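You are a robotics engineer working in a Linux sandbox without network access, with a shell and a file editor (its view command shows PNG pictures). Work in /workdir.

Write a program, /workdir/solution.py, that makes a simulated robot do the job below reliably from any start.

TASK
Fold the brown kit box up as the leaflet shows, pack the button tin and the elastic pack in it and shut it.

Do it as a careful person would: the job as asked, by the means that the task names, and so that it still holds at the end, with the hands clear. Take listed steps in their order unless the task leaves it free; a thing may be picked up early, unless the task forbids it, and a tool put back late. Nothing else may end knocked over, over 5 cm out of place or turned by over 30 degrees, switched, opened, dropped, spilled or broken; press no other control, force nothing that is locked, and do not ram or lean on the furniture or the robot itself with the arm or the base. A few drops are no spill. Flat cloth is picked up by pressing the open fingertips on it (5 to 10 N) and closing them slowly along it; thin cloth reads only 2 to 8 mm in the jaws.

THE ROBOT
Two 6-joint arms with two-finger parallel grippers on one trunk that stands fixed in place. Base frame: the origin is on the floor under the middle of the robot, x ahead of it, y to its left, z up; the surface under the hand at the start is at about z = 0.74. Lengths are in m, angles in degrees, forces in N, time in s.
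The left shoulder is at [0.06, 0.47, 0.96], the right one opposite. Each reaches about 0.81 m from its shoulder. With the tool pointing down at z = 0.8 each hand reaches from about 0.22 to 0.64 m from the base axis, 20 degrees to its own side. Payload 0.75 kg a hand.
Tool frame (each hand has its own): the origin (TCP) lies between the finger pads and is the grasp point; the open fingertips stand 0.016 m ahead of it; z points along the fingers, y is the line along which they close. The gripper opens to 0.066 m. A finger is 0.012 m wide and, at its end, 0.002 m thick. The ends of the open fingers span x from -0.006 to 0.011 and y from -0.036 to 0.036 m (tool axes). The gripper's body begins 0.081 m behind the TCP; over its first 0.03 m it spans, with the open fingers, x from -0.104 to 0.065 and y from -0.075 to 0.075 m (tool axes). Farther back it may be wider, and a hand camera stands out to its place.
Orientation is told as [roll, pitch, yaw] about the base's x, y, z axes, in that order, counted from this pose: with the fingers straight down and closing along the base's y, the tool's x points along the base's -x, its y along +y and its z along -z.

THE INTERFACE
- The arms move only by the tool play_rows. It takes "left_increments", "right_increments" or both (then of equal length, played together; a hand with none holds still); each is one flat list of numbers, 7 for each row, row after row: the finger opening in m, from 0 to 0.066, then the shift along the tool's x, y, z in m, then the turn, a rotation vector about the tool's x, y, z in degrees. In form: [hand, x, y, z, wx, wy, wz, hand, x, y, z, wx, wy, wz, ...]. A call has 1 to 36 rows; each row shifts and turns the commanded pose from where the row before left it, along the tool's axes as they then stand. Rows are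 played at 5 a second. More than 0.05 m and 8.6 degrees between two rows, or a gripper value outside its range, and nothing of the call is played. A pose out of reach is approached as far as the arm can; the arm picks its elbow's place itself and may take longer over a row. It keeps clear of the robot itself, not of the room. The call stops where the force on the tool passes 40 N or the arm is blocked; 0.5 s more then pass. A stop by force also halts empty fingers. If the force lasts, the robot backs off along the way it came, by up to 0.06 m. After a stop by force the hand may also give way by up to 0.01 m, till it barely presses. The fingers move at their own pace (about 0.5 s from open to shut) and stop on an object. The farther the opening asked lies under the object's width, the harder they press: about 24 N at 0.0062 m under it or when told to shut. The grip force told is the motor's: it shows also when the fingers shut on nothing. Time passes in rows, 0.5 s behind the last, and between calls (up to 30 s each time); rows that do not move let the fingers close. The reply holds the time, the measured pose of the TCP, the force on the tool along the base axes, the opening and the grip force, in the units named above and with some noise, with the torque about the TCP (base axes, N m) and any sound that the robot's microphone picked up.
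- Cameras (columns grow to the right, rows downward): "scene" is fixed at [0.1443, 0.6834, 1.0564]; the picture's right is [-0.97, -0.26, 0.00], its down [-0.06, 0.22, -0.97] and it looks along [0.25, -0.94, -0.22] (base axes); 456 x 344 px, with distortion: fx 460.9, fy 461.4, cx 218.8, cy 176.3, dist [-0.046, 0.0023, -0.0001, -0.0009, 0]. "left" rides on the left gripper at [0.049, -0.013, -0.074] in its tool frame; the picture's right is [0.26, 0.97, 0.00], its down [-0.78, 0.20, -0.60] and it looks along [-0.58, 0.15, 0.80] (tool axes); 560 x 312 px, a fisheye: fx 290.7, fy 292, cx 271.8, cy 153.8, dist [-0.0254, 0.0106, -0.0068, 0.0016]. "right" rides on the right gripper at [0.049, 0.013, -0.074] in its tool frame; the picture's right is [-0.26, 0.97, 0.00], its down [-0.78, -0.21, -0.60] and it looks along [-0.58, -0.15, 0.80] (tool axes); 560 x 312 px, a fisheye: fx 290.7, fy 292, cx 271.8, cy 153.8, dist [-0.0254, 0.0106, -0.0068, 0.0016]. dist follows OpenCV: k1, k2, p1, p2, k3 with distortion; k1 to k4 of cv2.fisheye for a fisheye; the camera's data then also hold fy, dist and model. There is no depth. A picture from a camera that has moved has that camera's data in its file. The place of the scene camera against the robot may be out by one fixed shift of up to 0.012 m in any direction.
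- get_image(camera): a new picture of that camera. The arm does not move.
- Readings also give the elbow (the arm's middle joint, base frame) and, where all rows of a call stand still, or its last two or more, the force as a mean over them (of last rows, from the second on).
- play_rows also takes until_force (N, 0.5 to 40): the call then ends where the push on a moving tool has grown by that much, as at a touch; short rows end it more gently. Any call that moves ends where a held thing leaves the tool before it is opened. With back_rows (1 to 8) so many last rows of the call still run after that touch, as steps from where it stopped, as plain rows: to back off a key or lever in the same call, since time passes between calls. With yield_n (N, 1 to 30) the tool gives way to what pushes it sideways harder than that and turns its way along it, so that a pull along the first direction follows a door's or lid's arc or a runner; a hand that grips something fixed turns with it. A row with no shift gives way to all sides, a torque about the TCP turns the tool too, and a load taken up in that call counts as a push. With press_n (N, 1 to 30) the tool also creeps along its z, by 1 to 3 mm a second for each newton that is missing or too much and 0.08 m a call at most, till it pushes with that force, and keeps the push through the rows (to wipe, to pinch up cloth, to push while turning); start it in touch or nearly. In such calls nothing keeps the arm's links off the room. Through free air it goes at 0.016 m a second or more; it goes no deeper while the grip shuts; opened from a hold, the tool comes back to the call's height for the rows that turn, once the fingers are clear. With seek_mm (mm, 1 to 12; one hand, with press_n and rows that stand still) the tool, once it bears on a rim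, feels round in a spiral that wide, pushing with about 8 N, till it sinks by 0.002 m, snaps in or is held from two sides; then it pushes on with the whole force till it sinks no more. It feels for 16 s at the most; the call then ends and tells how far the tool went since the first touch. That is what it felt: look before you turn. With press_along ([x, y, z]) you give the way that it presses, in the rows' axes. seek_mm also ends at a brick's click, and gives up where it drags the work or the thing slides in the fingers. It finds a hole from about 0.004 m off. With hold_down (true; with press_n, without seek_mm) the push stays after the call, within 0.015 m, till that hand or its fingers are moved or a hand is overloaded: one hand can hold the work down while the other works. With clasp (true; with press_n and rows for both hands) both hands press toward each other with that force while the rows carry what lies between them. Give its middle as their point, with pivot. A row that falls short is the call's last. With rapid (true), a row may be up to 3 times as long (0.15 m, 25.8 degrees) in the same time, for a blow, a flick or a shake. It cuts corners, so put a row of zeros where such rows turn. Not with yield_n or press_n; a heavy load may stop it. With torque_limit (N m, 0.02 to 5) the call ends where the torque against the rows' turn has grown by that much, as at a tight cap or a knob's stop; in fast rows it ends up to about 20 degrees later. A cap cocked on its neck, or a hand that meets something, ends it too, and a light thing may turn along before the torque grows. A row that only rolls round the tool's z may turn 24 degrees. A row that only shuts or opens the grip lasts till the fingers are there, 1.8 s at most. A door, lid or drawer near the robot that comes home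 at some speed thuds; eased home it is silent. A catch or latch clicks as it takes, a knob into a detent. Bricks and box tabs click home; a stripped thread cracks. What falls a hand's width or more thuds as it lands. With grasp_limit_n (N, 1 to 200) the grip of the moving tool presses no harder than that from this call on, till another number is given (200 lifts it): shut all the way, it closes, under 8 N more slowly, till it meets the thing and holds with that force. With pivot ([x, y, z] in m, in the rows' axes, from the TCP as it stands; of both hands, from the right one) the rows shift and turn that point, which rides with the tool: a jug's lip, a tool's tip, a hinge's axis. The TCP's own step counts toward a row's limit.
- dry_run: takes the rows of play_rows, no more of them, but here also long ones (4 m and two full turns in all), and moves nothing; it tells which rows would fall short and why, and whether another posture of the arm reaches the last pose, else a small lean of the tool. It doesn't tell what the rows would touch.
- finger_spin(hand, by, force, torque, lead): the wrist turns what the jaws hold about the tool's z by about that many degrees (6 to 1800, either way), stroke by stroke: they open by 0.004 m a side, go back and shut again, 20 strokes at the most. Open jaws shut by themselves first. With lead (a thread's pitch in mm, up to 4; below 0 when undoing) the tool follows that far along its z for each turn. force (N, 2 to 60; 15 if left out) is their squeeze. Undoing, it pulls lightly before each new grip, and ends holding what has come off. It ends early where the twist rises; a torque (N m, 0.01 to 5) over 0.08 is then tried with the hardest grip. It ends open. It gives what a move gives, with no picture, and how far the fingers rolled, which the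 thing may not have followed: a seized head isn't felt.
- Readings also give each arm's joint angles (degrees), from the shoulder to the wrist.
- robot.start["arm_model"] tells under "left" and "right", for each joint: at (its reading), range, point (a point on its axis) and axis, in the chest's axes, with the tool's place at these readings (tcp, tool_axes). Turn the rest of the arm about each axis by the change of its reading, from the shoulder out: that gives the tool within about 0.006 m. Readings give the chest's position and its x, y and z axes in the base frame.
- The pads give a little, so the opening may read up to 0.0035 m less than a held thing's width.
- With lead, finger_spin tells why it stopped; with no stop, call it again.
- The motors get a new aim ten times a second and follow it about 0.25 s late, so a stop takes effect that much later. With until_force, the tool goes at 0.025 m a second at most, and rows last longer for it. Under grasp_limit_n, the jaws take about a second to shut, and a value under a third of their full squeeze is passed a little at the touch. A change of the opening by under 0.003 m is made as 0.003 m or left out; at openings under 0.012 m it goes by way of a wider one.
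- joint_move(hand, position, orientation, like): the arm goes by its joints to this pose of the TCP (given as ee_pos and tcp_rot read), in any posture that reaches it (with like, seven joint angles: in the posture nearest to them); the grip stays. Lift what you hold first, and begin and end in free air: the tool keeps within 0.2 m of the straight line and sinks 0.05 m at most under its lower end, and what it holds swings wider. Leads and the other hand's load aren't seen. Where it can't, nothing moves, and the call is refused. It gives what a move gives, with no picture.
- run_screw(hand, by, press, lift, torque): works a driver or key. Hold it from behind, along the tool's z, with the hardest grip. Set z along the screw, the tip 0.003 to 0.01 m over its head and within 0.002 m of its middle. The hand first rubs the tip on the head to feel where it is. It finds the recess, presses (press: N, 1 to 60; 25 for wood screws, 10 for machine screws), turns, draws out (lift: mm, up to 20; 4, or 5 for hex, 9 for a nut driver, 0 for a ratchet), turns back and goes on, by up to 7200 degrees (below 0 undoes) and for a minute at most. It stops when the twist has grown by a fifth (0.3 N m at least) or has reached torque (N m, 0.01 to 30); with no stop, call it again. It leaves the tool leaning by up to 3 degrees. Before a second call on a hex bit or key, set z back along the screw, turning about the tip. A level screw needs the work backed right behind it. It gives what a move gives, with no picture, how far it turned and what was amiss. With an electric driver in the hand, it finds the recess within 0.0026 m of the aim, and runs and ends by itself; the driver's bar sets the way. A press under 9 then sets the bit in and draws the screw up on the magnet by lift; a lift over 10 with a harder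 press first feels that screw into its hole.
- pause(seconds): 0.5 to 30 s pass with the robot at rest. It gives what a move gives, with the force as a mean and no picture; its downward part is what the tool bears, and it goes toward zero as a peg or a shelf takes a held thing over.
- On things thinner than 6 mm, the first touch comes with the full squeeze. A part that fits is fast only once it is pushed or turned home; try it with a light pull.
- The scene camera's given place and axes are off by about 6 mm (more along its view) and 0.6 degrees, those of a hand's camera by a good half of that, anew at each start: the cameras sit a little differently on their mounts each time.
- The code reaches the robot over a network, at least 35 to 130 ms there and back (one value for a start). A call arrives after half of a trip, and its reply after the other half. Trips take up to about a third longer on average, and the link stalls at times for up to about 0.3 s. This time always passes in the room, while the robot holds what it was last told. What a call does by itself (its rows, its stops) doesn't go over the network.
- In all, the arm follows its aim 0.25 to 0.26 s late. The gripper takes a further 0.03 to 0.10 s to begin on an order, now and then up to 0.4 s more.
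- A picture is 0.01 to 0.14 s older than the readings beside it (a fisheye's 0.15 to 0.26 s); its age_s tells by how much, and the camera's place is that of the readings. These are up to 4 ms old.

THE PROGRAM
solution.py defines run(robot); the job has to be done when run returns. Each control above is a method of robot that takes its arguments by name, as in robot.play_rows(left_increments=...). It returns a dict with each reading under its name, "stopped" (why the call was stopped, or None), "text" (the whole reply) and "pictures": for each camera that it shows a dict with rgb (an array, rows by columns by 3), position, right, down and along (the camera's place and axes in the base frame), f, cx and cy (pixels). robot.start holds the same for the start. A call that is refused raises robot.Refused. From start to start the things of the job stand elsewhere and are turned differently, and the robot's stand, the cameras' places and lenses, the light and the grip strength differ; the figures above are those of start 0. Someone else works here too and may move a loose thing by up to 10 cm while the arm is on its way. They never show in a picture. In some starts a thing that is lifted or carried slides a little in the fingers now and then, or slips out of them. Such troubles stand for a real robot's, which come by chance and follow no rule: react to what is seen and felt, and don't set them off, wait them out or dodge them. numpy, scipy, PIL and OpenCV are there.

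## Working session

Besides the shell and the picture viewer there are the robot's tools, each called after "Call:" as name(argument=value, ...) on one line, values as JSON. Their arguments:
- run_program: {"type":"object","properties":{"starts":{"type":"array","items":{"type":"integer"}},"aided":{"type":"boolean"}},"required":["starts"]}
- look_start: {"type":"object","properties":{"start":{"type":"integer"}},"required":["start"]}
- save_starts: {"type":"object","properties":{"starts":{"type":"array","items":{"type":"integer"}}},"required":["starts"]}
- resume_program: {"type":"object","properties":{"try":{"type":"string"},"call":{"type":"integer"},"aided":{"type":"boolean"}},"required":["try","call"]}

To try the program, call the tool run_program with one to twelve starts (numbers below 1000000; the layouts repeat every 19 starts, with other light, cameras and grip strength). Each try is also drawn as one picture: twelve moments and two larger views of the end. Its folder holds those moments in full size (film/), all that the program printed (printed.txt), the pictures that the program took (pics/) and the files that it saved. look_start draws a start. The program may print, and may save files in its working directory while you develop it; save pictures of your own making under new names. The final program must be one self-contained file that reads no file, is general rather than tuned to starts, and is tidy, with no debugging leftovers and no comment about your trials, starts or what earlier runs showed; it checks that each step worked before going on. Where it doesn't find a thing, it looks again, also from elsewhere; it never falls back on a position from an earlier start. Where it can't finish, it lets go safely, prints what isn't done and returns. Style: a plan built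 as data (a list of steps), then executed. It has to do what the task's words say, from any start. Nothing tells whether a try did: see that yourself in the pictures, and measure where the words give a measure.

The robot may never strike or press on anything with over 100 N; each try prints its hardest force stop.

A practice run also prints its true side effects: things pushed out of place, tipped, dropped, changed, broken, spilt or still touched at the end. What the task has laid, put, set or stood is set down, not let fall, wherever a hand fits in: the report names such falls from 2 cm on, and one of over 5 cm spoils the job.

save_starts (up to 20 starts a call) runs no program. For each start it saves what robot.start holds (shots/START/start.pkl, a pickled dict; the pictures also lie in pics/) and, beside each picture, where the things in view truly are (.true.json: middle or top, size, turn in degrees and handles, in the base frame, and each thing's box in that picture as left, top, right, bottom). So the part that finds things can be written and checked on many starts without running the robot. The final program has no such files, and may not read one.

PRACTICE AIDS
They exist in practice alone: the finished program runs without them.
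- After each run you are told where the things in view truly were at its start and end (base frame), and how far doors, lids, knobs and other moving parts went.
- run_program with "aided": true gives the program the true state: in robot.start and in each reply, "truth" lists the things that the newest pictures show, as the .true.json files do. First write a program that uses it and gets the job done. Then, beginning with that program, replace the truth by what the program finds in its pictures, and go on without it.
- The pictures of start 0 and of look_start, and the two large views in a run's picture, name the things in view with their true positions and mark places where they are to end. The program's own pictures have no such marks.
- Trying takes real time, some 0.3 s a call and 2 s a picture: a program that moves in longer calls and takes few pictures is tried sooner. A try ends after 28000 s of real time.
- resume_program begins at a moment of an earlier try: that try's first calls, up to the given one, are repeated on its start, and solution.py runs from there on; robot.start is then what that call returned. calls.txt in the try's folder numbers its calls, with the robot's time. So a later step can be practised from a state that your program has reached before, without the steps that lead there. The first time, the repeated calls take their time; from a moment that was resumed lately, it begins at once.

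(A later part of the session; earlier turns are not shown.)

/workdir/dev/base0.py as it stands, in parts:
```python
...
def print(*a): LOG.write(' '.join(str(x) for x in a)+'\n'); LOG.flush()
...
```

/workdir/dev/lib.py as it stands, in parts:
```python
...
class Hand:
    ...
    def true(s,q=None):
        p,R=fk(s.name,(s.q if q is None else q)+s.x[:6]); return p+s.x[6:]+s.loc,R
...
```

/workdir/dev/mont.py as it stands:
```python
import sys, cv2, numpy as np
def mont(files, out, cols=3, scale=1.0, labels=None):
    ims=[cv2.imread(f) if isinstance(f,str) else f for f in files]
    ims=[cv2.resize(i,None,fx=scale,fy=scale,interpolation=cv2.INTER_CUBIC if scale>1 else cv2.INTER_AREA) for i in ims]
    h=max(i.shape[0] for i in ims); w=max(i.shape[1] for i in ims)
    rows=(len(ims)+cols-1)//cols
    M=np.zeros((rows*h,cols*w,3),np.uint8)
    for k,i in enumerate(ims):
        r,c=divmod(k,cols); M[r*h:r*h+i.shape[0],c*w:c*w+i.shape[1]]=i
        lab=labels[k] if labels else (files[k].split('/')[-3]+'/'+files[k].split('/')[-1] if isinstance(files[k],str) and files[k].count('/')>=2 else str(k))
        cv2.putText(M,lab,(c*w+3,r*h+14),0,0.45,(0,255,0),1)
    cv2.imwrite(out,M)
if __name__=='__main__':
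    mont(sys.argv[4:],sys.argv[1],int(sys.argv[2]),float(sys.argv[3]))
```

```bash
cd /workdir; cat dev/vis.py; cat dev/cam0.py; cat dev/kin.py; cat dev/e16.py dev/e17.py dev/x.sh dev/xr.sh dev/mk.sh dev/lg.sh dev/mock.py
```

```text
import numpy as np, cv2
from scipy.spatial.transform import Rotation as Rot
from cam0 import *
TABLE=0.74; HALF=1.5
def rotm(v): return cv2.Rodrigues(np.asarray(v,float))[0]
def mirror(poly): return [(-u,v) for u,v in poly][::-1]
def sym(half): return half+mirror(half)
SIDE=[(96.5,-83.2),(145.5,-83.2),(145.5,83.2),(96.5,83.2)]
FEAR=[(100,83.2),(143.6,83.2),(143.6,122),(133.5,141.6),(100,141.6)]
BEAR=[(100,-83.2),(100,-139.2),(133,-139.2),(143.4,-120),(143.4,-83.2)]
WING=[(92,-141),(92,-290.7),(131.7,-277),(131.7,-186),(122,-166),(108.3,-149)]
# name: parent, point on hinge, axis, outline
PANELS={'base':(None,None,None,sym([(96.5,-86.6),(96.5,86.6)])),
 'front':('base',(0,86.6),(1,0),sym([(95,86.6),(95,135.7)])),
 'top':('front',(0,135.7),(1,0),sym([(93,135.7),(93,142.5)])),
 'inner':('top',(0,142.5),(1,0),sym([(92,142.5),(92,187.5),(72,187.5),(70,190.7),(40,190.7),(38,187.5)])),
 'back':('base',(0,-86.6),(-1,0),sym([(95,-135.4),(95,-86.6)])),
 'lid':('back',(0,-135.4),(-1,0),sym([(92,-298.1),(92,-135.4)])),
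 'flap':('lid',(0,-298.1),(-1,0),sym([(76,-338),(88,-298.1)]))}
for s,t in ((1,'L'),(-1,'R')):
    m=(lambda p:p) if s>0 else mirror
    PANELS['side'+t]=('base',(96.5*s,0),(0,-s),m(SIDE))
    PANELS['fear'+t]=('side'+t,(0,83.2),(1,0),m(FEAR))
    PANELS['bear'+t]=('side'+t,(0,-83.2),(-1,0),m(BEAR))
    PANELS['wing'+t]=('lid',(92*s,0),(0,-s),m(WING))
OUT=sym([(75.5,-338.4),(87,-299),(92,-298.1),(93,-290.5),(131.7,-277),(131.7,-186),(122,-166),(108.3,-149),(94,-141.5),(100,-139.2),(133,-139.2),(143.4,-120),(143.4,-83.2),(145.5,-83),(145.5,83),(143.6,83.2),(143.6,122),(133.5,141.6),(100,141.6),(94,142.5),(91.3,187.7),(72,187.7),(68,190.7),(39,190.7),(35,187.7)])
def samples(poly,step=5,minlen=9):
    P=[];N=[]
    for a,b in zip(poly,poly[1:]+poly[:1]):
        a=np.array(a,float);b=np.array(b,float);L=np.linalg.norm(b-a)
        if L<minlen: continue
        n=max(1,int(L/step)); t=(np.arange(n)+.5)/n
        P+=list(a+t[:,None]*(b-a)); N+=[np.array([b[1]-a[1],a[0]-b[0]])/L]*n
    return np.array(P),np.array(N)
def grab(im,uv):
    uv=uv.astype(np.float32); return cv2.remap(im,uv[...,0],uv[...,1],cv2.INTER_LINEAR,borderMode=cv2.BORDER_REPLICATE)
def fit_flat(c,Rcb,tcb,radii=(25,14,8,5,3,3),prior=(0.02,0.05),dbg=None,poly=None):
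    """Rcb,tcb: box->camera. refine 6 dof"""
    rgb=cv2.GaussianBlur(c['rgb'].astype(np.float32),(0,0),0.7); H,W=rgb.shape[:2]
    P,N=samples(poly or OUT); P=np.c_[P,np.zeros(len(P))]/1000; N=np.c_[N,np.zeros(len(N))]; T=np.cross([0,0,1],N)
    x=np.zeros(6)
    def pose(x): d=rotm(x[3:]); return d@Rcb, d@tcb+x[:3]
    def pr(x,X): R,t=pose(x); return proj_cam(c,X@R.T+t)
    g=np.mgrid[-90:90:10,-290:180:10].reshape(2,-1).T/1000; uv=pr(x,np.c_[g,np.zeros(len(g))])
    ok=(uv[:,0]>0)&(uv[:,0]<W)&(uv[:,1]>0)&(uv[:,1]<H)
    col=grab(rgb,uv[ok][None])[0]; col=col[(col[:,0]>60)&(col[:,0]>1.2*col[:,2])]
    al=np.median(col[:,2]/col[:,0]); lev=np.median(col[:,0])
    G=rgb[...,2]-al*rgb[...,0]; dark=cv2.dilate((rgb.max(2)<0.42*lev).astype(np.uint8),np.ones((1,1)))
    dark=cv2.dilate(cv2.morphologyEx(dark,cv2.MORPH_OPEN,np.ones((4,4))),np.ones((5,5))).astype(np.float32)
    for r in radii:
        R,t=pose(x); eye=-R.T@t
        X=P.copy(); X[:,2]=np.where(((eye-P)*N).sum(1)>0,0,0.003)
        uv=pr(x,X); tt=pr(x,X+0.001*T)-uv; tt/=np.linalg.norm(tt,axis=1,keepdims=True); n=np.c_[tt[:,1],-tt[:,0]]
        n*=np.sign(((pr(x,X+0.001*N)-uv)*n).sum(1))[:,None]
        o=np.arange(-r-1,r+1.01,0.5); S=uv[:,None]+o[None,:,None]*n[:,None]
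        prof=(grab(G,S)+grab(G,S+tt[:,None])+grab(G,S-tt[:,None]))/3; bad=(grab(dark,S)>0)|(S[...,0]<2)|(S[...,0]>W-3)|(S[...,1]<2)|(S[...,1]>H-3)
        d=(prof[:,2:]-prof[:,:-2]); d[bad[:,1:-1]]=0; oo=o[1:-1]
        k=np.argmax(d*np.exp(-0.5*(oo/r)**2),1).clip(1,len(oo)-2); i=np.arange(len(k))
        a,b,e=d[i,k-1],d[i,k],d[i,k+1]; off=oo[k]+0.25*np.clip((a-e)/np.minimum(a-2*b+e,-1e-6),-1,1)
        ok=(b>0.025*lev)&(a>0)&(e>0)&~bad[:,len(o)//2]
        tgt=uv+off[:,None]*n
        for it in range(3):
            u0=pr(x,X); res=((u0-tgt)*n).sum(1)[ok]
            J=np.stack([((pr(x+1e-5*e_,X)-u0)*n).sum(1)[ok]/1e-5 for e_ in np.eye(6)],1)
            w=1/(1+(res/max(0.5,r/5))**2); W0=np.repeat(1/np.array(prior)**2,3)*max(1,r*r/9)
            x=x-np.linalg.solve(J.T@(J*w[:,None])+np.diag(W0),J.T@(w*res)+W0*x)
    if dbg is not None: dbg.update(uv=pr(x,X),ok=ok,res=res,X=X,dark=dark,al=al,lev=lev,N=N,scale=((pr(x,X+0.001*N)-pr(x,X))*n).sum(1),cov=np.linalg.inv(J.T@(J*w[:,None])+np.diag(W0)))
    return pose(x)+(int((np.abs(res)<1).sum()),np.median(np.abs(res)))
def box_pose(things):
    d={x['name']:x for x in things}; b=d['brown kit box']
    return rotm([0,0,np.radians(b['yaw']+180)]), np.array(b['centre'][:2]+[TABLE])

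FING=[[(-2.6,0,16),(7.1,0,16)],[(-23.5,6.5,-42),(-2.6,0,16)],[(7.1,1.5,16),(14,13,-14)]]
def fit_fingers(c,o,A,g,FING=FING,dbg=None):
    """o,A nominal camera place and axes in tool frame -> refined"""
    X=[];T=[];ID=[]
    for s in (-1,1):
        for j,(a,b) in enumerate(FING):
            a=np.array(a)*[1,s,1]/1000+[0,s*g/2,0]; b=np.array(b)*[1,s,1]/1000+[0,s*g/2,0]
            t=np.linspace(.25,.75,8) if j==0 else np.linspace(.06,.94,20)
            X+=list(a+t[:,None]*(b-a)); T+=[(b-a)/np.linalg.norm(b-a)*s]*len(t); ID+=[(s,j,tt) for tt in t]
    X=np.array(X);T=np.array(T)
    G=cv2.GaussianBlur(c['rgb'][...,0].astype(np.float32),(0,0),0.7); H,W=G.shape
    x=np.zeros(6)
    def pr(x,X): return proj_cam(c,(X-o-x[:3])@(rotm(x[3:])@A).T)
    for r in (22,12,6,3,2):
        uv=pr(x,X); tt=pr(x,X+0.001*T)-uv; tt/=np.linalg.norm(tt,axis=1,keepdims=True); n=np.c_[tt[:,1],-tt[:,0]]
        of=np.arange(-r-1,r+1.01,0.5); S=uv[:,None]+of[None,:,None]*n[:,None]
        prof=(grab(G,S)+grab(G,S+tt[:,None])+grab(G,S-tt[:,None]))/3
        d=prof[:,2:]-prof[:,:-2]; oo=of[1:-1]
        k=np.argmax(d/(prof[:,1:-1]+10)**(r>4)*np.exp(-0.5*(oo/r)**2),1).clip(1,len(oo)-2); i=np.arange(len(k))
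        a,b,e=d[i,k-1],d[i,k],d[i,k+1]; off=oo[k]+0.25*np.clip((a-e)/np.minimum(a-2*b+e,-1e-6),-1,1)
        ok=(b>6)&(uv[:,1]<H-4); tgt=uv+off[:,None]*n
        for it in range(3):
            u0=pr(x,X); res=((u0-tgt)*n).sum(1)[ok]
            J=np.stack([((pr(x+1e-5*e_,X)-u0)*n).sum(1)[ok]/1e-5 for e_ in np.eye(6)],1)
            w=1/(1+(res/max(0.5,r/5))**2); W0=np.repeat(1/np.array([0.003,0.003])**2,3)
            x=x-np.linalg.solve(J.T@(J*w[:,None])+np.diag(W0),J.T@(w*res)+W0*x)
    if dbg is not None: dbg.update(uv=pr(x,X),res=res,ok=ok,ID=np.array(ID),x=x)
    return o+x[:3],rotm(x[3:])@A,int((np.abs(res)<0.7).sum())
import numpy as np, cv2
def axes(c): return np.array([c['right'],c['down'],c['along']],float)
def proj_cam(c,Q):
    k=c['dist']
    if c['model']=='fisheye':
        r=np.hypot(Q[...,0],Q[...,1])+1e-12; th=np.arctan2(r,Q[...,2]); t2=th*th
        s=th*(1+t2*(k[0]+t2*(k[1]+t2*(k[2]+t2*k[3]))))/r
        x,y=Q[...,0]*s,Q[...,1]*s
    else:
        a,b=Q[...,0]/Q[...,2],Q[...,1]/Q[...,2]; r2=a*a+b*b; d=1+r2*(k[0]+r2*(k[1]+r2*k[4]))
        x=a*d+2*k[2]*a*b+k[3]*(r2+2*a*a); y=b*d+k[2]*(r2+2*b*b)+2*k[3]*a*b
    return np.stack([c['f']*x+c['cx'],c['fy']*y+c['cy']],-1)
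def proj(c,P): return proj_cam(c,(np.asarray(P)-c['position'])@axes(c).T)
def rays_cam(c,uv):
    uv=np.asarray(uv,float); K=np.array([[c['f'],0,c['cx']],[0,c['fy'],c['cy']],[0,0,1.]])
    f=cv2.fisheye.undistortPoints if c['model']=='fisheye' else cv2.undistortPoints
    n=f(uv.reshape(-1,1,2),K,np.array(c['dist'],float)).reshape(-1,2)
    d=np.c_[n,np.ones(len(n))]; return d/np.linalg.norm(d,axis=1,keepdims=True)
def on_plane(c,uv,z):
    d=rays_cam(c,uv)@axes(c); return c['position']+d*((z-c['position'][2])/d[:,2])[:,None]
def rect(c,o,yaw,ur,vr,res,z=0.743):
    u=np.arange(ur[0],ur[1],res); v=np.arange(vr[0],vr[1],res); V,U=np.meshgrid(v,u)
    a=np.radians(yaw); P=np.stack([o[0]+U*np.cos(a)-V*np.sin(a),o[1]+U*np.sin(a)+V*np.cos(a),np.full_like(U,z)],-1)
    uv=proj(c,P).astype(np.float32)
    return cv2.remap(c['rgb'],uv[...,0],uv[...,1],cv2.INTER_CUBIC)
import numpy as np, cv2
from scipy.spatial.transform import Rotation as Rot
R0 = np.diag([-1., 1., -1.])
def Rz(a): c,s=np.cos(a),np.sin(a); return np.array([[c,-s,0],[s,c,0],[0,0,1.]])
def Ry(a): c,s=np.cos(a),np.sin(a); return np.array([[c,0,s],[0,1.,0],[-s,0,c]])
def rpy(r, p, y): return Rot.from_euler('xyz', [r, p, y], degrees=True).as_matrix() @ R0
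UP,FORE,HAND,BEND=0.3059,0.3000,0.1997,np.radians(11.22)
SH={'left':np.array([0.06,0.47,0.96]),'right':np.array([0.06,-0.47,0.96])}
LIM=np.radians([[-175,175],[-104,70],[2,178],[-175,175],[-105,126],[-175,175]])
def qread(h,a):
    a=np.radians(a); s=-1 if h=='left' else 1
    return np.array([s*a[0],a[1],a[3],s*a[4],a[5],s*a[6]])
def fk(h,q,full=False):
    A=Rz(q[0]); e=SH[h]+UP*(A@Ry(q[1]+BEND))[:,2]; F=A@Ry(q[1]+q[2]); w=e+FORE*F[:,2]
    G=F@Rz(q[3]); R=G@Ry(q[4])@Rz(q[5]); p=w+HAND*R[:,2]
    if full:
        ax=np.array([[0,0,1.],A[:,1],A[:,1],F[:,2],G[:,1],R[:,2]]); pt=np.array([SH[h],SH[h],e,w,w,w])
        return p,R,ax,pt
    return p,R
def ik(h,p,R,near,up_only=False):
    d=p-HAND*R[:,2]-SH[h]; D=np.linalg.norm(d); az=np.arctan2(d[1],d[0])
    el=np.arccos(np.clip((D*D-UP**2-FORE**2)/(2*UP*FORE),-1,1))
    up=np.arctan2(np.hypot(d[0],d[1]),d[2])-np.arctan2(FORE*np.sin(el),UP+FORE*np.cos(el))
    M=(Rz(az)@Ry(up+el)).T@R
    b=np.arccos(np.clip(M[2,2],-1,1)); a=np.arctan2(M[1,2],M[0,2]); c=np.arctan2(M[2,1],-M[2,0])
    wrap=lambda x,n:(x-n+np.pi)%(2*np.pi)-np.pi+n
    sols=[np.array([az,up-BEND,el+BEND,wrap(a+k,near[3]),s*b,wrap(c+k,near[5])]) for k,s in((0,1),(np.pi,-1))]
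    return sols[0] if up_only else min(sols,key=lambda q:np.abs(q-near).sum())

def run(robot):
    W=World(robot); L,R=W.L,W.R
    L.go(((0,120,120),aim(40,-75,90),0)); pinch(W,1); carry(W,R,.345,-.19); tilt(W,1); W.rebox()
    hold(L); W.rebox(); over(W,1); unpress(L,back=(0,40)); shift(W,.38,-.185)
    pinch(W,-1); tilt(W,-1); W.rebox(); hold(L); W.rebox(); over(W,-1); W.rebox(); W.cp('sides')
    ear(W,-1,-1); ear(W,1,-1); W.rebox(); unpress(L,80,(0,60)); hold(R); W.rebox(); ear(W,1,1); ear(W,-1,1); W.cp('ears')
    L.go(fork(-50,215,70,45,30)); unpress(R,80); W.rebox(); crease(W); lift(W); W.rebox(); W.cp('lifted')
    roll(W); W.pic('scene'); W.pic('left'); W.cp('rolled'); W.save()
def run(robot):
    W=World(robot); L,R=W.L,W.R; u=-20; W.rebox(); A=side(0,15); c=lambda g,w:((u,88-g/2,w),A,g)
    L.go(c(26,20),c(34,17),tag='open'); L.go(c(34,12),c(30,7),push=(0,0,-6),tag='down')
    for g in (24,18,13): L.go(c(g,6),c(g,6),tag='g%d'%g); log(L.open,[k for k in W.last if 'left' not in k and 'right' not in k],W.last['text'][-120:])
    L.go((*c(9,6)[:2],0),c(9,6)[:1],c(9,6)[:1],tag='shut'); log(L.open,W.last['text'][-120:])
    t,A=L.tip(); L.go((t,A,22,(0,0,0)),(t,),(t,),tag='open'); L.go((t+[0,0,75],),speed=60,tag='up')
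    A=aim(8,0,90); L.go(((u,80,75),A,0),tol=1.5,tag='over')
    for w in (60,56,53,50): L.go(((u,80,w),),speed=40,tag='w%d'%w)
    for f in (8,16,24,30): L.go(((u,80,50),),push=(0,0,-f),tag='p%d'%f)
    W.pic('scene'); L.go(((u,80,53),),push=(0,0,0)); L.go(((u,90,110),),tag='off')
    unpress(R,60); R.go(((-50,10,40),aim(30,90,-90),60),tag='see'); W.pic('right'); R.go(((-50,-10,70),aim(20,90,-90),60),tag='see'); W.pic('right'); W.cp('front')
dev/mk.sh dev/cam0.py dev/vis.py dev/kin.py dev/lib.py "$@"
#!/bin/bash
# xr.sh run_dir cpname file : build with state
cd /workdir; echo "STATE='$(cat runs/$1/cp_$2.txt)'" > dev/state.py; grep "CP $2 " runs/$1/log.txt; dev/mk.sh dev/cam0.py dev/vis.py dev/kin.py dev/lib.py dev/state.py "${@:3}"
#!/bin/bash
# concatenates files into solution.py, dropping local imports
cd /workdir; cat "$@" | grep -v -E '^from (cam0|vis|kin|lib|base0)[a-z0-9_]* import' > solution.py
#!/bin/bash
# lg.sh [grep -v pattern] [fields to drop]: compact log of the last run
cd /workdir; D=$(ls -d runs/* | tail -1); echo $D; grep -v -E "^(${1:-zzz})" $D/log.txt | sed -E "s/ m\[[-0-9 ]*\]//g; s/ (${2:-zzz})=[-0-9]*//g; s/ z0 y0 t0//"; date; python3 dev/mont.py v/a.png 3 0.9 $D/pics/*.png 2>/dev/null
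"""runs solution.py without the robot: reports least wrist pitch and largest reach per tag"""
import os,sys,pickle,numpy as np
src=open('/workdir/solution.py').read(); os.chdir('/tmp')
import re
src=re.sub(r'assert [^;\n]*','pass',src)
G={}; exec(src,G); W,H=G['World'],G['Hand']; st={}
class Rob:
    start=pickle.load(open('/workdir/shots/6/start.pkl','rb')); start['truth']=[]
em=H.emit
def emit(s,rows,g):
    em(s,rows,g); p,R,ax,pt=G['fk'](s.name,s.qd+s.x[:6],True); d=st.setdefault(s.name,[999,0,9,0,0])
    c=[p+R@np.array([x,y,z]) for x in(-.104,.065) for y in(-.075,.075) for z in(-.081,-.111)]
    d[0]=min(d[0],np.degrees(s.qd[4])); d[1]=max(d[1],np.linalg.norm(pt[3]-pt[0])); d[2]=min(d[2],min(k[2] for k in c)-.74); d[3]+=.2; d[4]=max(d[4],np.degrees(abs(s.qd[5])))
H.emit=emit
def rebox(s,*xy):
    if xy: s.B=np.eye(3),np.array([*xy,.74])
def play(s,rows,**k):
    for h in (s.L,s.R): h.q=h.qd.copy(); h.open=h.g
    s.last={'text':''}; return {'stopped':None}
W.play=play; W.rebox=rebox; W.wait=W.pic=W.cp=W.save=lambda *a,**k:None; H.look=H.settle=lambda *a,**k:None
def report(s,tag,*hs):
    if tag: print(tag,' '.join('%s q4>%.0f D<%.3f low%.0f %.0fs q5<%.0f'%(n[0],d[0],d[1],d[2]*1000,d[3],d[4]) for n,d in st.items() if d[0]<20 or d[1]>.57 or d[2]<.025 or d[4]>160 or len(sys.argv)>1),end='; '); st.clear()
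W.report=report; G['log']=lambda *a:print(*a) if a[0]=='LIMIT' else None
if 'carry' in G:
    c0=G['carry']
    def carry(W,h,x,y,yaw=0,**k): c0(W,h,x,y,yaw,**k); W.B=G['Rz'](np.radians(yaw)),np.array([x,y,.74])
    G['carry']=carry
i0=W.__init__
def init(s,r):
    i0(s,r); s.ang.update({k:v for k,v in dict(sL=84,sR=84,feL=0,feR=0,beL=0,beR=0).items() if s.ang.get(k,0)<1})
W.__init__=init
G['run'](Rob()); print('mock ok')
```

```bash
cd /workdir; cat runs/055_start6/log.txt; ls runs/055_start6 runs/055_start6/pics start0/pics; cat shots/0/pics/*scene.true.json | head -c 5000
```

```text
open l[-20 72 20] e[0 1 3] f[-8 18 4] m[-14 -7 9] box 0 0 z0 y0 t0 F=88 I=56 T=85 beL=82 beR=79 feR=90 sL=90 sR=90 wL=1
down l[-20 76 7] e[0 3 0] f[3 -7 2] m[5 2 -7] box 0 0 z0 y0 t0 F=89 I=61 T=95 beL=82 beR=79 feR=90 sL=90 sR=90 wL=1
g24 l[-20 76 7] e[0 0 1] f[7 -18 3] m[-5 7 -4] box 0 0 z0 y0 t0 F=89 I=64 T=95 beL=82 beR=79 feR=90 sL=90 sR=90 wL=1
0.0246 ['stopped', 'text', 'clock', 'chest position', 'chest axes', 'truth', 'pictures'] 0, -100.0] chest position: [-0.0003, 0.0, 0.9599] chest axes: [[1.0, 0.0, 0.0002], [0.0, 1.0, 0.0], [-0.0002, 0.0, 1.0]]
g18 l[-20 78 7] e[0 -1 1] f[8 -19 2] m[-4 1 1] box 0 0 z0 y0 t0 F=89 I=80 T=84 beL=82 beR=79 feR=90 sL=90 sR=90 wL=1
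0.0199 ['stopped', 'text', 'clock', 'chest position', 'chest axes', 'truth', 'pictures'] 0, -100.0] chest position: [-0.0003, 0.0, 0.9599] chest axes: [[1.0, 0.0, 0.0002], [0.0, 1.0, 0.0], [-0.0002, 0.0, 1.0]]
g13 l[-20 80 8] e[0 -1 2] f[8 -18 2] m[-3 2 3] box 0 0 z0 y0 t0 F=89 I=97 T=74 beL=82 beR=79 feR=90 sL=90 sR=90 wL=1
0.0149 ['stopped', 'text', 'clock', 'chest position', 'chest axes', 'truth', 'pictures'] 0, -100.0] chest position: [-0.0003, 0.0, 0.9599] chest axes: [[1.0, 0.0, 0.0002], [0.0, 1.0, 0.0], [-0.0002, 0.0, 1.0]]
shut l[-20 83 8] e[0 -1 2] f[7 -17 2] m[15 8 -1] box 0 0 z0 y0 t0 F=90 I=110 T=70 beL=82 beR=79 feR=90 sL=90 sR=90 wL=1
0.0084 0, -100.0] chest position: [-0.0003, 0.0, 0.9599] chest axes: [[1.0, 0.0, 0.0003], [0.0, 1.0, 0.0], [-0.0003, 0.0, 1.0]]
open l[-21 86 5] e[-1 3 -3] f[5 -12 -3] m[7 10 -5] box 0 0 z0 y0 t0 F=90 I=109 T=70 beL=82 beR=79 feR=90 sL=90 sR=90 wL=1
up l[-20 85 79] e[0 2 -4] f[0 3 -4] m[-10 -10 8] box 0 0 z0 y0 t0 F=90 I=109 T=70 beL=82 beR=79 feR=90 sL=90 sR=90 wL=1
over l[-21 80 76] e[-1 0 1] f[-2 3 -5] m[-18 4 9] box 0 0 z0 y0 t0 F=90 I=108 T=70 beL=82 beR=79 feR=90 sL=90 sR=90 wL=1
w60 l[-20 80 64] e[0 0 4] f[2 -3 4] m[13 4 -9] box 0 0 z0 y0 t0 F=90 I=108 T=70 beL=82 beR=79 feR=90 sL=90 sR=90 wL=1
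w56 l[-20 80 60] e[0 0 4] f[1 -3 3] m[13 -2 -9] box 0 0 z0 y0 t0 F=90 I=108 T=70 beL=82 beR=79 feR=90 sL=90 sR=90 wL=1
w53 l[-19 80 58] e[1 0 5] f[0 -3 3] m[13 5 -12] box 0 0 z0 y0 t0 F=90 I=108 T=70 beL=82 beR=79 feR=90 sL=90 sR=90 wL=1
w50 l[-20 80 54] e[0 0 4] f[0 -2 4] m[10 4 -9] box 0 0 z0 y0 t0 F=90 I=108 T=70 beL=82 beR=79 feR=90 sL=90 sR=90 wL=1
p8 l[-20 82 49] e[0 2 -1] f[-6 10 8] m[-12 -5 -12] box 0 0 z0 y0 t0 F=90 I=108 T=70 beL=82 beR=79 feR=90 sL=90 sR=90 wL=1
p16 l[-20 82 49] e[0 2 -1] f[-3 5 17] m[-18 -8 -14] box 0 0 z0 y0 t0 F=90 I=108 T=70 beL=82 beR=79 feR=90 sL=90 sR=90 wL=1
p24 l[-20 82 49] e[0 2 -1] f[-3 6 24] m[-18 -24 -7] box 0 0 z0 y0 t0 F=90 I=108 T=70 beL=82 beR=79 feR=90 sL=90 sR=90 wL=1
p30 l[-20 82 49] e[0 2 -1] f[6 -13 32] m[1 0 -7] box 0 0 z0 y0 t0 F=90 I=108 T=70 beL=82 beR=79 feR=90 sL=90 sR=90 wL=1
off l[-21 93 105] e[-1 3 -5] f[8 -19 -1] m[-11 -14 7] box 0 0 z0 y0 t0 F=90 I=108 T=70 beL=82 beR=79 feR=90 sL=90 sR=90 wL=1
see r[-51 8 37] e[-1 -2 -3] f[-4 -5 3] m[3 13 1] box 0 0 z0 y0 t0 F=90 I=108 T=70 beL=82 beR=79 feR=90 sL=90 sR=90 wL=1
see r[-52 -17 63] e[-2 -7 -7] f[1 -2 -10] m[4 5 -6] box 0 0 z0 y0 t0 F=90 I=108 T=70 beL=82 beR=79 feR=90 sL=90 sR=90 wL=1
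front box 0 0 z0 y0 t0 F=90 I=108 T=70 beL=82 beR=79 feR=90 sL=90 sR=90 wL=1
CP front 275
runs/055_start6:
calls.txt
cp_front.txt
film
film.png
log.txt
pics
printed.txt
solution.py

runs/055_start6/pics:
305_scene.json
305_scene.png
314_right.json
314_right.png
317_right.json
317_right.png

start0/pics:
000_left.json
000_left.png
000_right.json
000_right.png
000_scene.json
000_scene.png
{"time_s": 0.0, "things": [{"name": "brown kit box", "centre": [0.327, -0.231, 0.741], "size": [0.193, 0.173, 0.003], "yaw": 178.0, "tilt": 0, "foot_top_z": [0.74, 0.743], "box": [193, 205, 301, 239]}, {"name": "button tin", "centre": [0.308, 0.124, 0.755], "size": [0.066, 0.044, 0.02], "yaw": -98.0, "tilt": 0, "foot_top_z": [0.745, 0.765], "box": [188, 274, 234, 310]}, {"name": "brown kit box inside", "top": [0.327, -0.232, 0.743], "size": [0.166, 0.136], "yaw": 178.0}, {"name": "elastic pack", "centre": [0.39, 0.106, 0.755], "size": [0.07, 0.046, 0.02], "yaw": -107.0, "tilt": 0, "foot_top_z": [0.745, 0.765], "box": [134, 261, 188, 298]}, {"name": "brown kit box left side", "centre": [0.448, -0.234, 0.741], "moves": "turns", "axis": [-0.03, -1.0, 0.0], "pivot": [0.424, -0.234, 0.741], "now": 0.0, "shut_open": [90.0, 0.0], "box": [171, 203, 218, 229]}, {"name": "brown kit box back wall", "centre": [0.324, -0.342, 0.741], "moves": "turns", "axis": [-1.0, 0.03, 0.0], "pivot": [0.325, -0.317, 0.741], "now": -0.0, "shut_open": [90.0, 0.0], "box": [219, 199, 304, 212]}, {"name": "brown kit box front wall", "centre": [0.33, -0.12, 0.741], "moves": "turns", "axis": [1.0, -0.03, 0.0], "pivot": [0.33, -0.144, 0.741], "now": -0.0, "shut_open": [90.0, 0.0], "box": [183, 229, 289, 250]}, {"name": "brown kit box left back ear", "centre": [0.445, -0.345, 0.741], "handles": [[0.435, -0.366, 0.741]], "moves":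 "turns", "axis": [-1.0, 0.03, 0.0], "pivot": [0.447, -0.317, 0.741], "now": 0.0, "shut_open": [90.0, 0.0], "box": [200, 197, 223, 205]}, {"name": "brown kit box left front ear", "centre": [0.451, -0.122, 0.741], "handles": [[0.442, -0.099, 0.741]], "moves": "turns", "axis": [1.0, -0.03, 0.0], "pivot": [0.451, -0.151, 0.741], "now": -0.0, "shut_open": [90.0, 0.0], "box": [164, 225, 192, 239]}, {"name": "notions tray", "centre": [0.349, 0.115, 0.746], "size": [0.13, 0.2, 0.012], "yaw": -102.0, "tilt": 0, "foot_top_z": [0.74, 0.752], "box": [104, 259, 266, 332]}, {"name": "brown kit box wall top", "centre": [0.331, -0.092, 0.741], "moves": "turns", "axis": [1.0, -0.03, 0.0], "pivot": [0.331, -0.095, 0.741], "now": -0.0, "shut_open": [90.0, 0.0], "box": [184, 237, 283, 250]}, {"name": "brown kit box right side", "centre": [0.206, -0.227, 0.741], "moves": "turns", "axis": [0.03, 1.0, 0.0], "pivot": [0.231, -0.228, 0.741], "now": 0.0, "shut_open": [90.0, 0.0], "box": [289, 212, 318, 240]}, {"name": "brown kit box inner wall", "centre": [0.332, -0.064, 0.741], "handles": [[0.333, -0.048, 0.741]], "moves": "turns", "axis": [1.0, -0.03, 0.0], "pivot": [0.331, -0.088, 0.741], "now": -0.0, "shut_open": [90.0, 0.0], "box": [177, 238, 282, 261]}, {"name": "brown kit box right back ear", "centre": [0.203, -0.338, 0.741], "handles": [[0.207, -0.359, 0.741]], "moves": "turns", "axis": [-1.0, 0.03, 0.0], "pivot": [0.203, -0.31, 0.741], "now": 0.0, "shut_open": [90.0, 0.0], "box": [302, 206, 319, 213]}, {"name": "brown kit box right front ear", "centre": [0.21, -0.115, 0.741], "handles": [[0.214, -0.092, 0.741]], "moves": "turns", "axis": [1.0, -0.03, 0.0], "pivot": [0.208, -0.144, 0.741], "now": -0.0, "shut_open": [90.0, 0.0], "box": [286, 238, 312, 253]}, {"name": "brown kit box lid",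 "centre": [0.321, -0.448, 0.741], "moves": "turns", "axis": [-1.0, 0.03, 0.0], "pivot": [0.323, -0.366, 0.741], "now": 0.0, "shut_open": [90.0, 0.0], "box": [226, 184, 310, 206]}]}
```

```bash
cd /workdir; cat runs/055_start6/printed.txt | tail -30; tail -5 runs/055_start6/calls.txt | cut -c1-300; python3 - <<'E'
import json,glob
names={}
for f in glob.glob('shots/*/pics/*.true.json'):
    for t in json.load(open(f))['things']:
        names.setdefault(t['name'],t)
for k,t in names.items(): print(k,{a:b for a,b in t.items() if a not in('name','box','centre','pivot','axis')})
E
```

```text
271 366.4 s get_image
272 366.5 s dry_run
273 368.2 s play_rows
274 368.3 s get_image
275 369.3 s pause
brown kit box {'size': [0.193, 0.173, 0.003], 'yaw': -180.0, 'tilt': 0, 'foot_top_z': [0.74, 0.743]}
button tin {'size': [0.066, 0.044, 0.02], 'yaw': 40.0, 'tilt': 0, 'foot_top_z': [0.745, 0.765]}
brown kit box inside {'top': [0.449, -0.104, 0.743], 'size': [0.166, 0.136], 'yaw': -180.0}
elastic pack {'size': [0.07, 0.046, 0.02], 'yaw': 31.0, 'tilt': 0, 'foot_top_z': [0.745, 0.765]}
brown kit box right side {'moves': 'turns', 'now': 0.0, 'shut_open': [90.0, 0.0]}
brown kit box right front ear {'handles': [[0.332, 0.032, 0.741]], 'moves': 'turns', 'now': -0.0, 'shut_open': [90.0, 0.0]}
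notions tray {'size': [0.13, 0.2, 0.012], 'yaw': 36.0, 'tilt': 0, 'foot_top_z': [0.74, 0.752]}
brown kit box inner wall {'handles': [[0.449, 0.08, 0.741]], 'moves': 'turns', 'now': -0.0, 'shut_open': [90.0, 0.0]}
brown kit box wall top {'moves': 'turns', 'now': -0.0, 'shut_open': [90.0, 0.0]}
brown kit box right back ear {'handles': [[0.332, -0.235, 0.741]], 'moves': 'turns', 'now': 0.0, 'shut_open': [90.0, 0.0]}
brown kit box front wall {'moves': 'turns', 'now': -0.0, 'shut_open': [90.0, 0.0]}
brown kit box back wall {'moves': 'turns', 'now': -0.0, 'shut_open': [90.0, 0.0]}
brown kit box right lid wing {'handles': [[0.324, -0.335, 0.741]], 'moves': 'turns', 'now': 0.0, 'shut_open': [90.0, 0.0]}
brown kit box left front ear {'handles': [[0.56, 0.033, 0.741]], 'moves': 'turns', 'now': -0.0, 'shut_open': [90.0, 0.0]}
brown kit box left side {'moves': 'turns', 'now': 0.0, 'shut_open': [90.0, 0.0]}
brown kit box left back ear {'handles': [[0.454, -0.242, 0.741]], 'moves': 'turns', 'now': 0.0, 'shut_open': [90.0, 0.0]}
brown kit box lid {'moves': 'turns', 'now': 0.0, 'shut_open': [90.0, 0.0]}
brown kit box left lid wing {'handles': [[0.481, -0.339, 0.741]], 'moves': 'turns', 'now': 0.0, 'shut_open': [90.0, 0.0]}
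kit box leaflet {'size': [0.42, 0.193, 0.265], 'yaw': -74.0, 'tilt': 0, 'foot_top_z': [0.74, 1.005]}
yellow t-shirt {'corners': [[0.542, 0.318, 0.752], [0.624, 0.265, 0.746], [0.759, 0.436, 0.748], [0.71, 0.466, 0.748]], 'top_z': 0.855, 'own_corners': [[0.655, 0.444, 0.745], [0.663, 0.372, 0.745], [0.561, 0.316, 0.745], [0.736, 0.42, 0.745]], 'lies_open': 0.21, 'neck': [0.636, 0.281, 0.749]}
```

View /workdir/runs/055_start6/film.png

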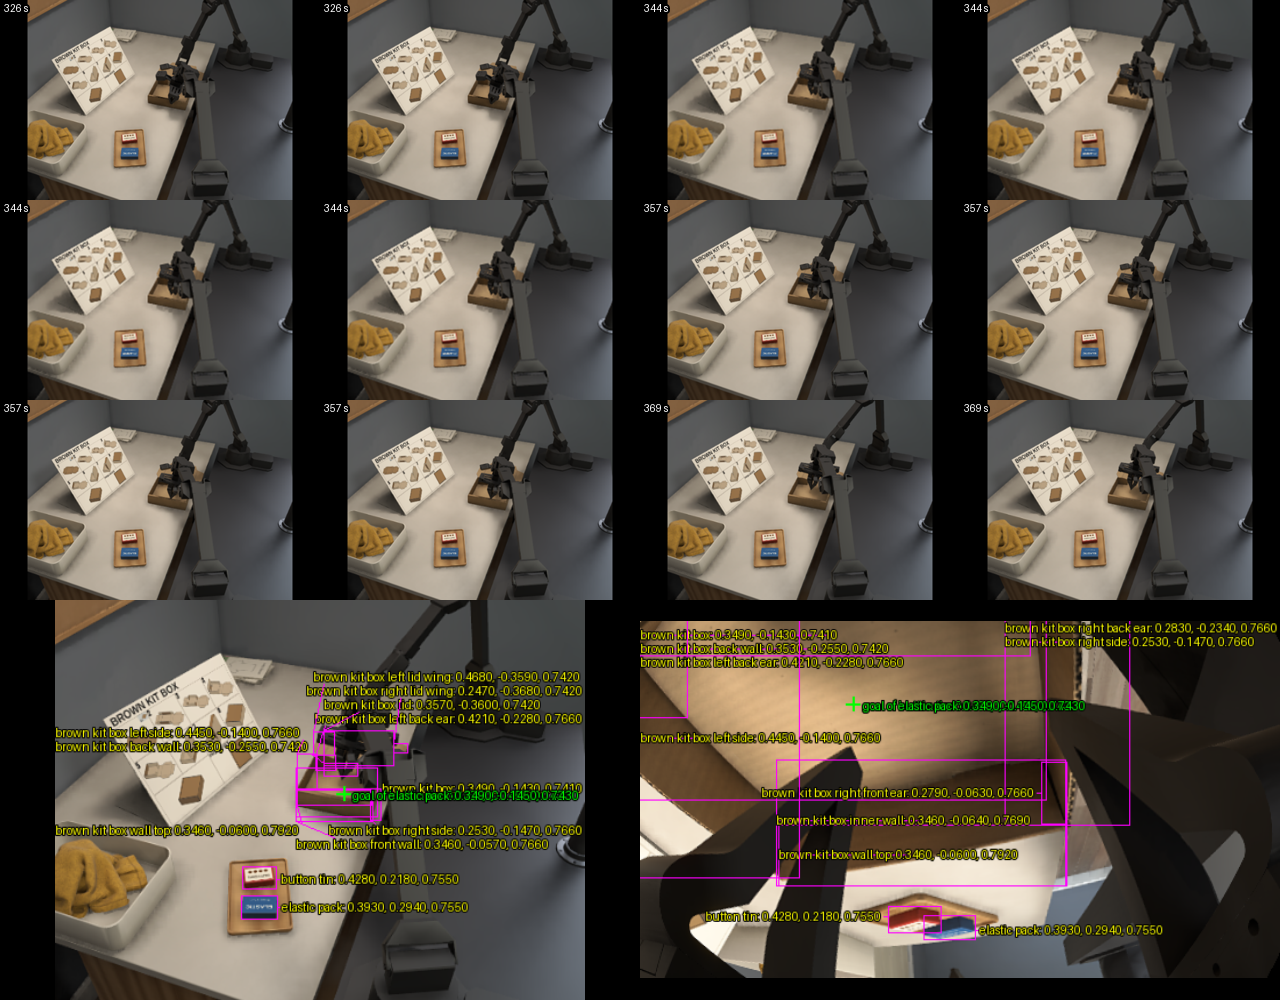

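```bash
cd /workdir; grep -l HEARD runs/*/log.txt; python3 - <<'E'
import cv2,numpy as np
a=cv2.imread('runs/055_start6/pics/314_right.png'); b=cv2.imread('runs/055_start6/pics/317_right.png')
f=lambda im:cv2.resize((255*(im/255.)**.6).astype(np.uint8),None,fx=2.4,fy=2.4,interpolation=cv2.INTER_CUBIC)
cv2.imwrite('v/a.png',np.vstack([f(a),f(b)]))
E
ls runs/005_start1/pics | head -30; ls v | head -50
```

```text
000_left.json
000_left.png
000_right.json
000_right.png
000_scene.json
000_scene.png
005_right.json
005_right.png
008_right.json
008_right.png
012_right.json
012_right.png
015_right.json
015_right.png
019_right.json
019_right.png
022_right.json
022_right.png
026_right.json
026_right.png
029_right.json
029_right.png
033_right.json
033_right.png
036_right.json
036_right.png
040_right.json
040_right.png
043_right.json
043_right.png
a.png
b.png
c.png
```

View /workdir/v/a.png

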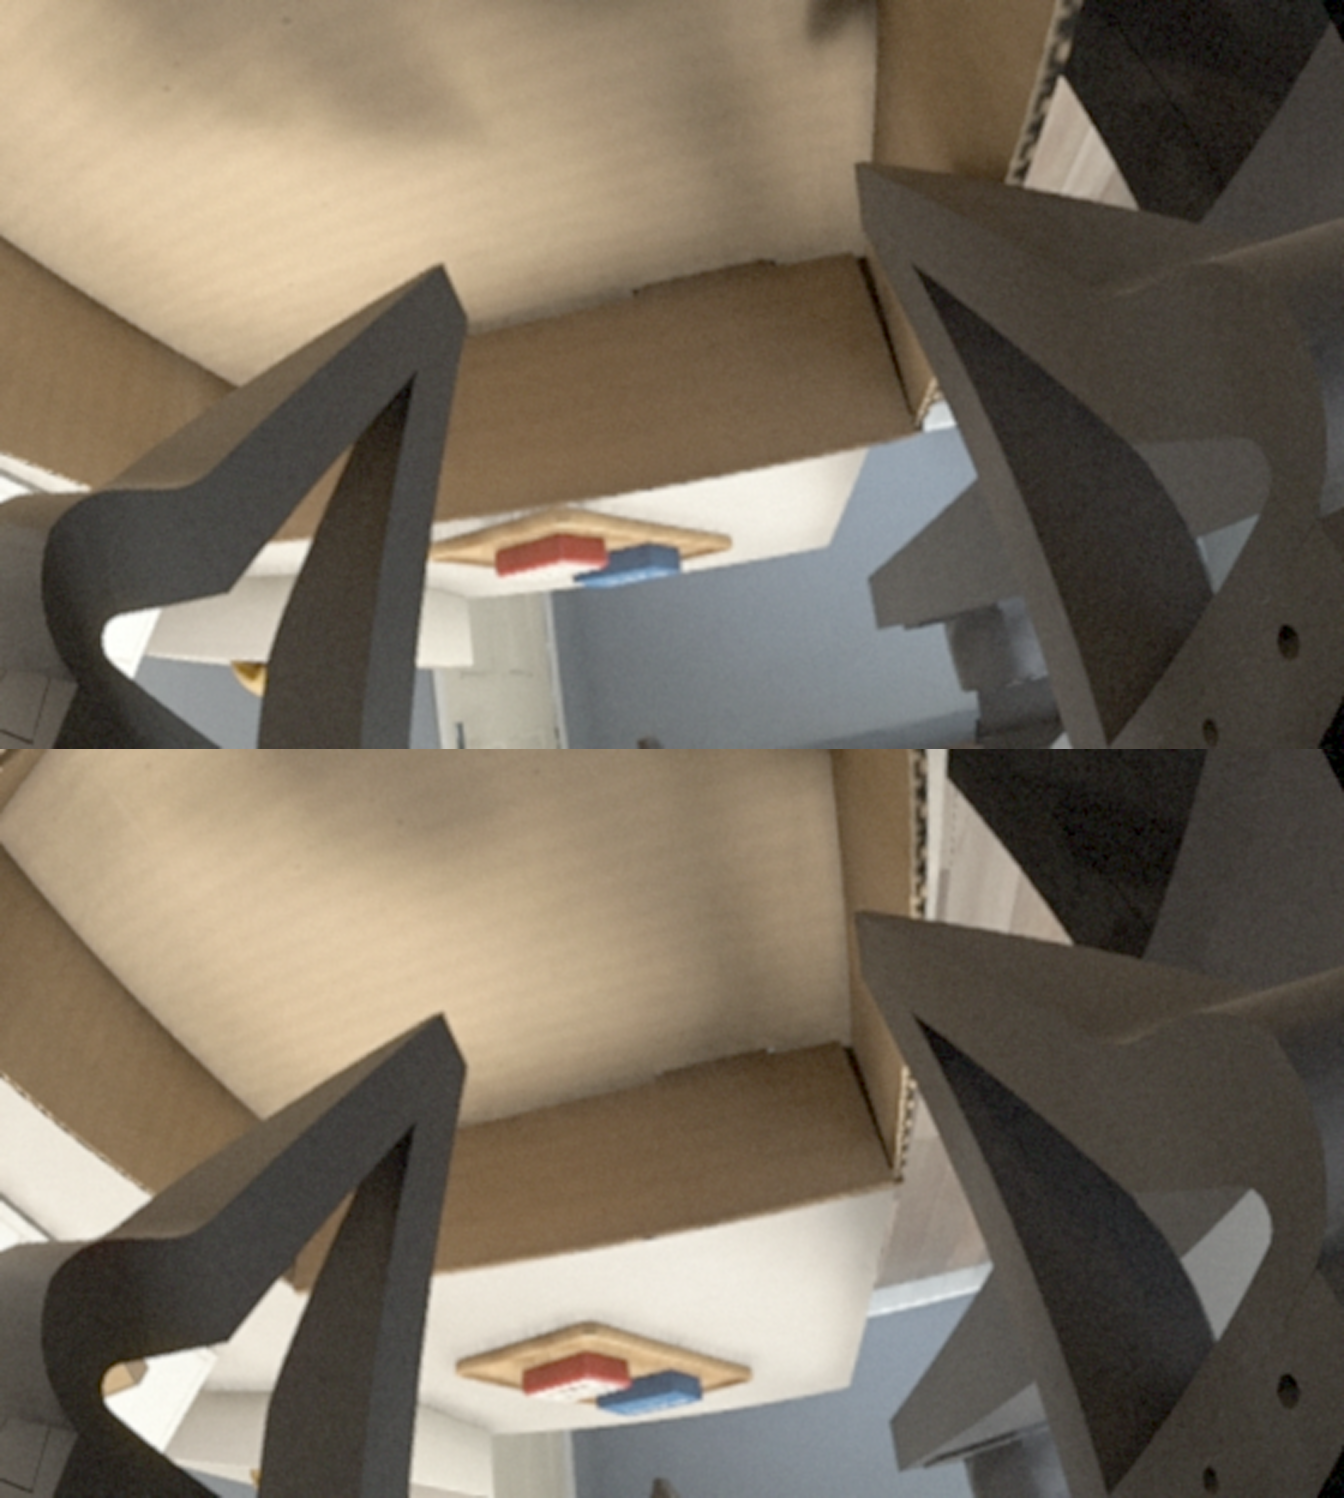

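```bash
cd /workdir; python3 - <<'E'
import sys; sys.path.insert(0,'dev')
import cv2,numpy as np,json,glob
from cam0 import *; from vis import *
out=[]
for f in sorted(glob.glob('runs/026_start6/pics/*left.json'))+sorted(glob.glob('runs/005_start1/pics/*right.json'))[:6]:
    c=json.load(open(f)); print(f,list(c)[:20] if not out else '',c['position'])
    out.append(f)
E
ls runs/026_start6/pics runs/026_start6
```

```text
runs/026_start6/pics/000_left.json ['position', 'right', 'down', 'along', 'f', 'cx', 'cy', 'fy', 'dist', 'model', 'age_s'] [0.3036, 0.2145, 1.092]
runs/026_start6/pics/010_left.json  [0.3346, -0.0142, 0.9794]
runs/026_start6/pics/012_left.json  [0.3738, -0.0026, 0.9222]
runs/005_start1/pics/000_right.json  [0.2971, -0.0472, 1.043]
runs/005_start1/pics/005_right.json  [0.2805, -0.2819, 0.9645]
runs/005_start1/pics/008_right.json  [0.245, 0.0329, 0.9336]
runs/005_start1/pics/012_right.json  [0.3958, 0.0277, 0.8783]
runs/005_start1/pics/015_right.json  [0.4351, -0.0093, 0.9569]
runs/005_start1/pics/019_right.json  [0.4029, -0.0914, 0.9816]
runs/026_start6:
calls.txt
cp_cal.txt
film
film.png
log.txt
pics
printed.txt
solution.py

runs/026_start6/pics:
000_left.json
000_left.png
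000_right.json
000_right.png
000_scene.json
000_scene.png
002_right.json
002_right.png
005_right.json
005_right.png
007_right.json
007_right.png
010_left.json
010_left.png
012_left.json
012_left.png
```

```bash
cd /workdir; python3 dev/mont.py v/a.png 2 1.3 runs/026_start6/pics/01*.png runs/005_start1/pics/012_right.png runs/005_start1/pics/008_right.png
```

```text
(no output)
```

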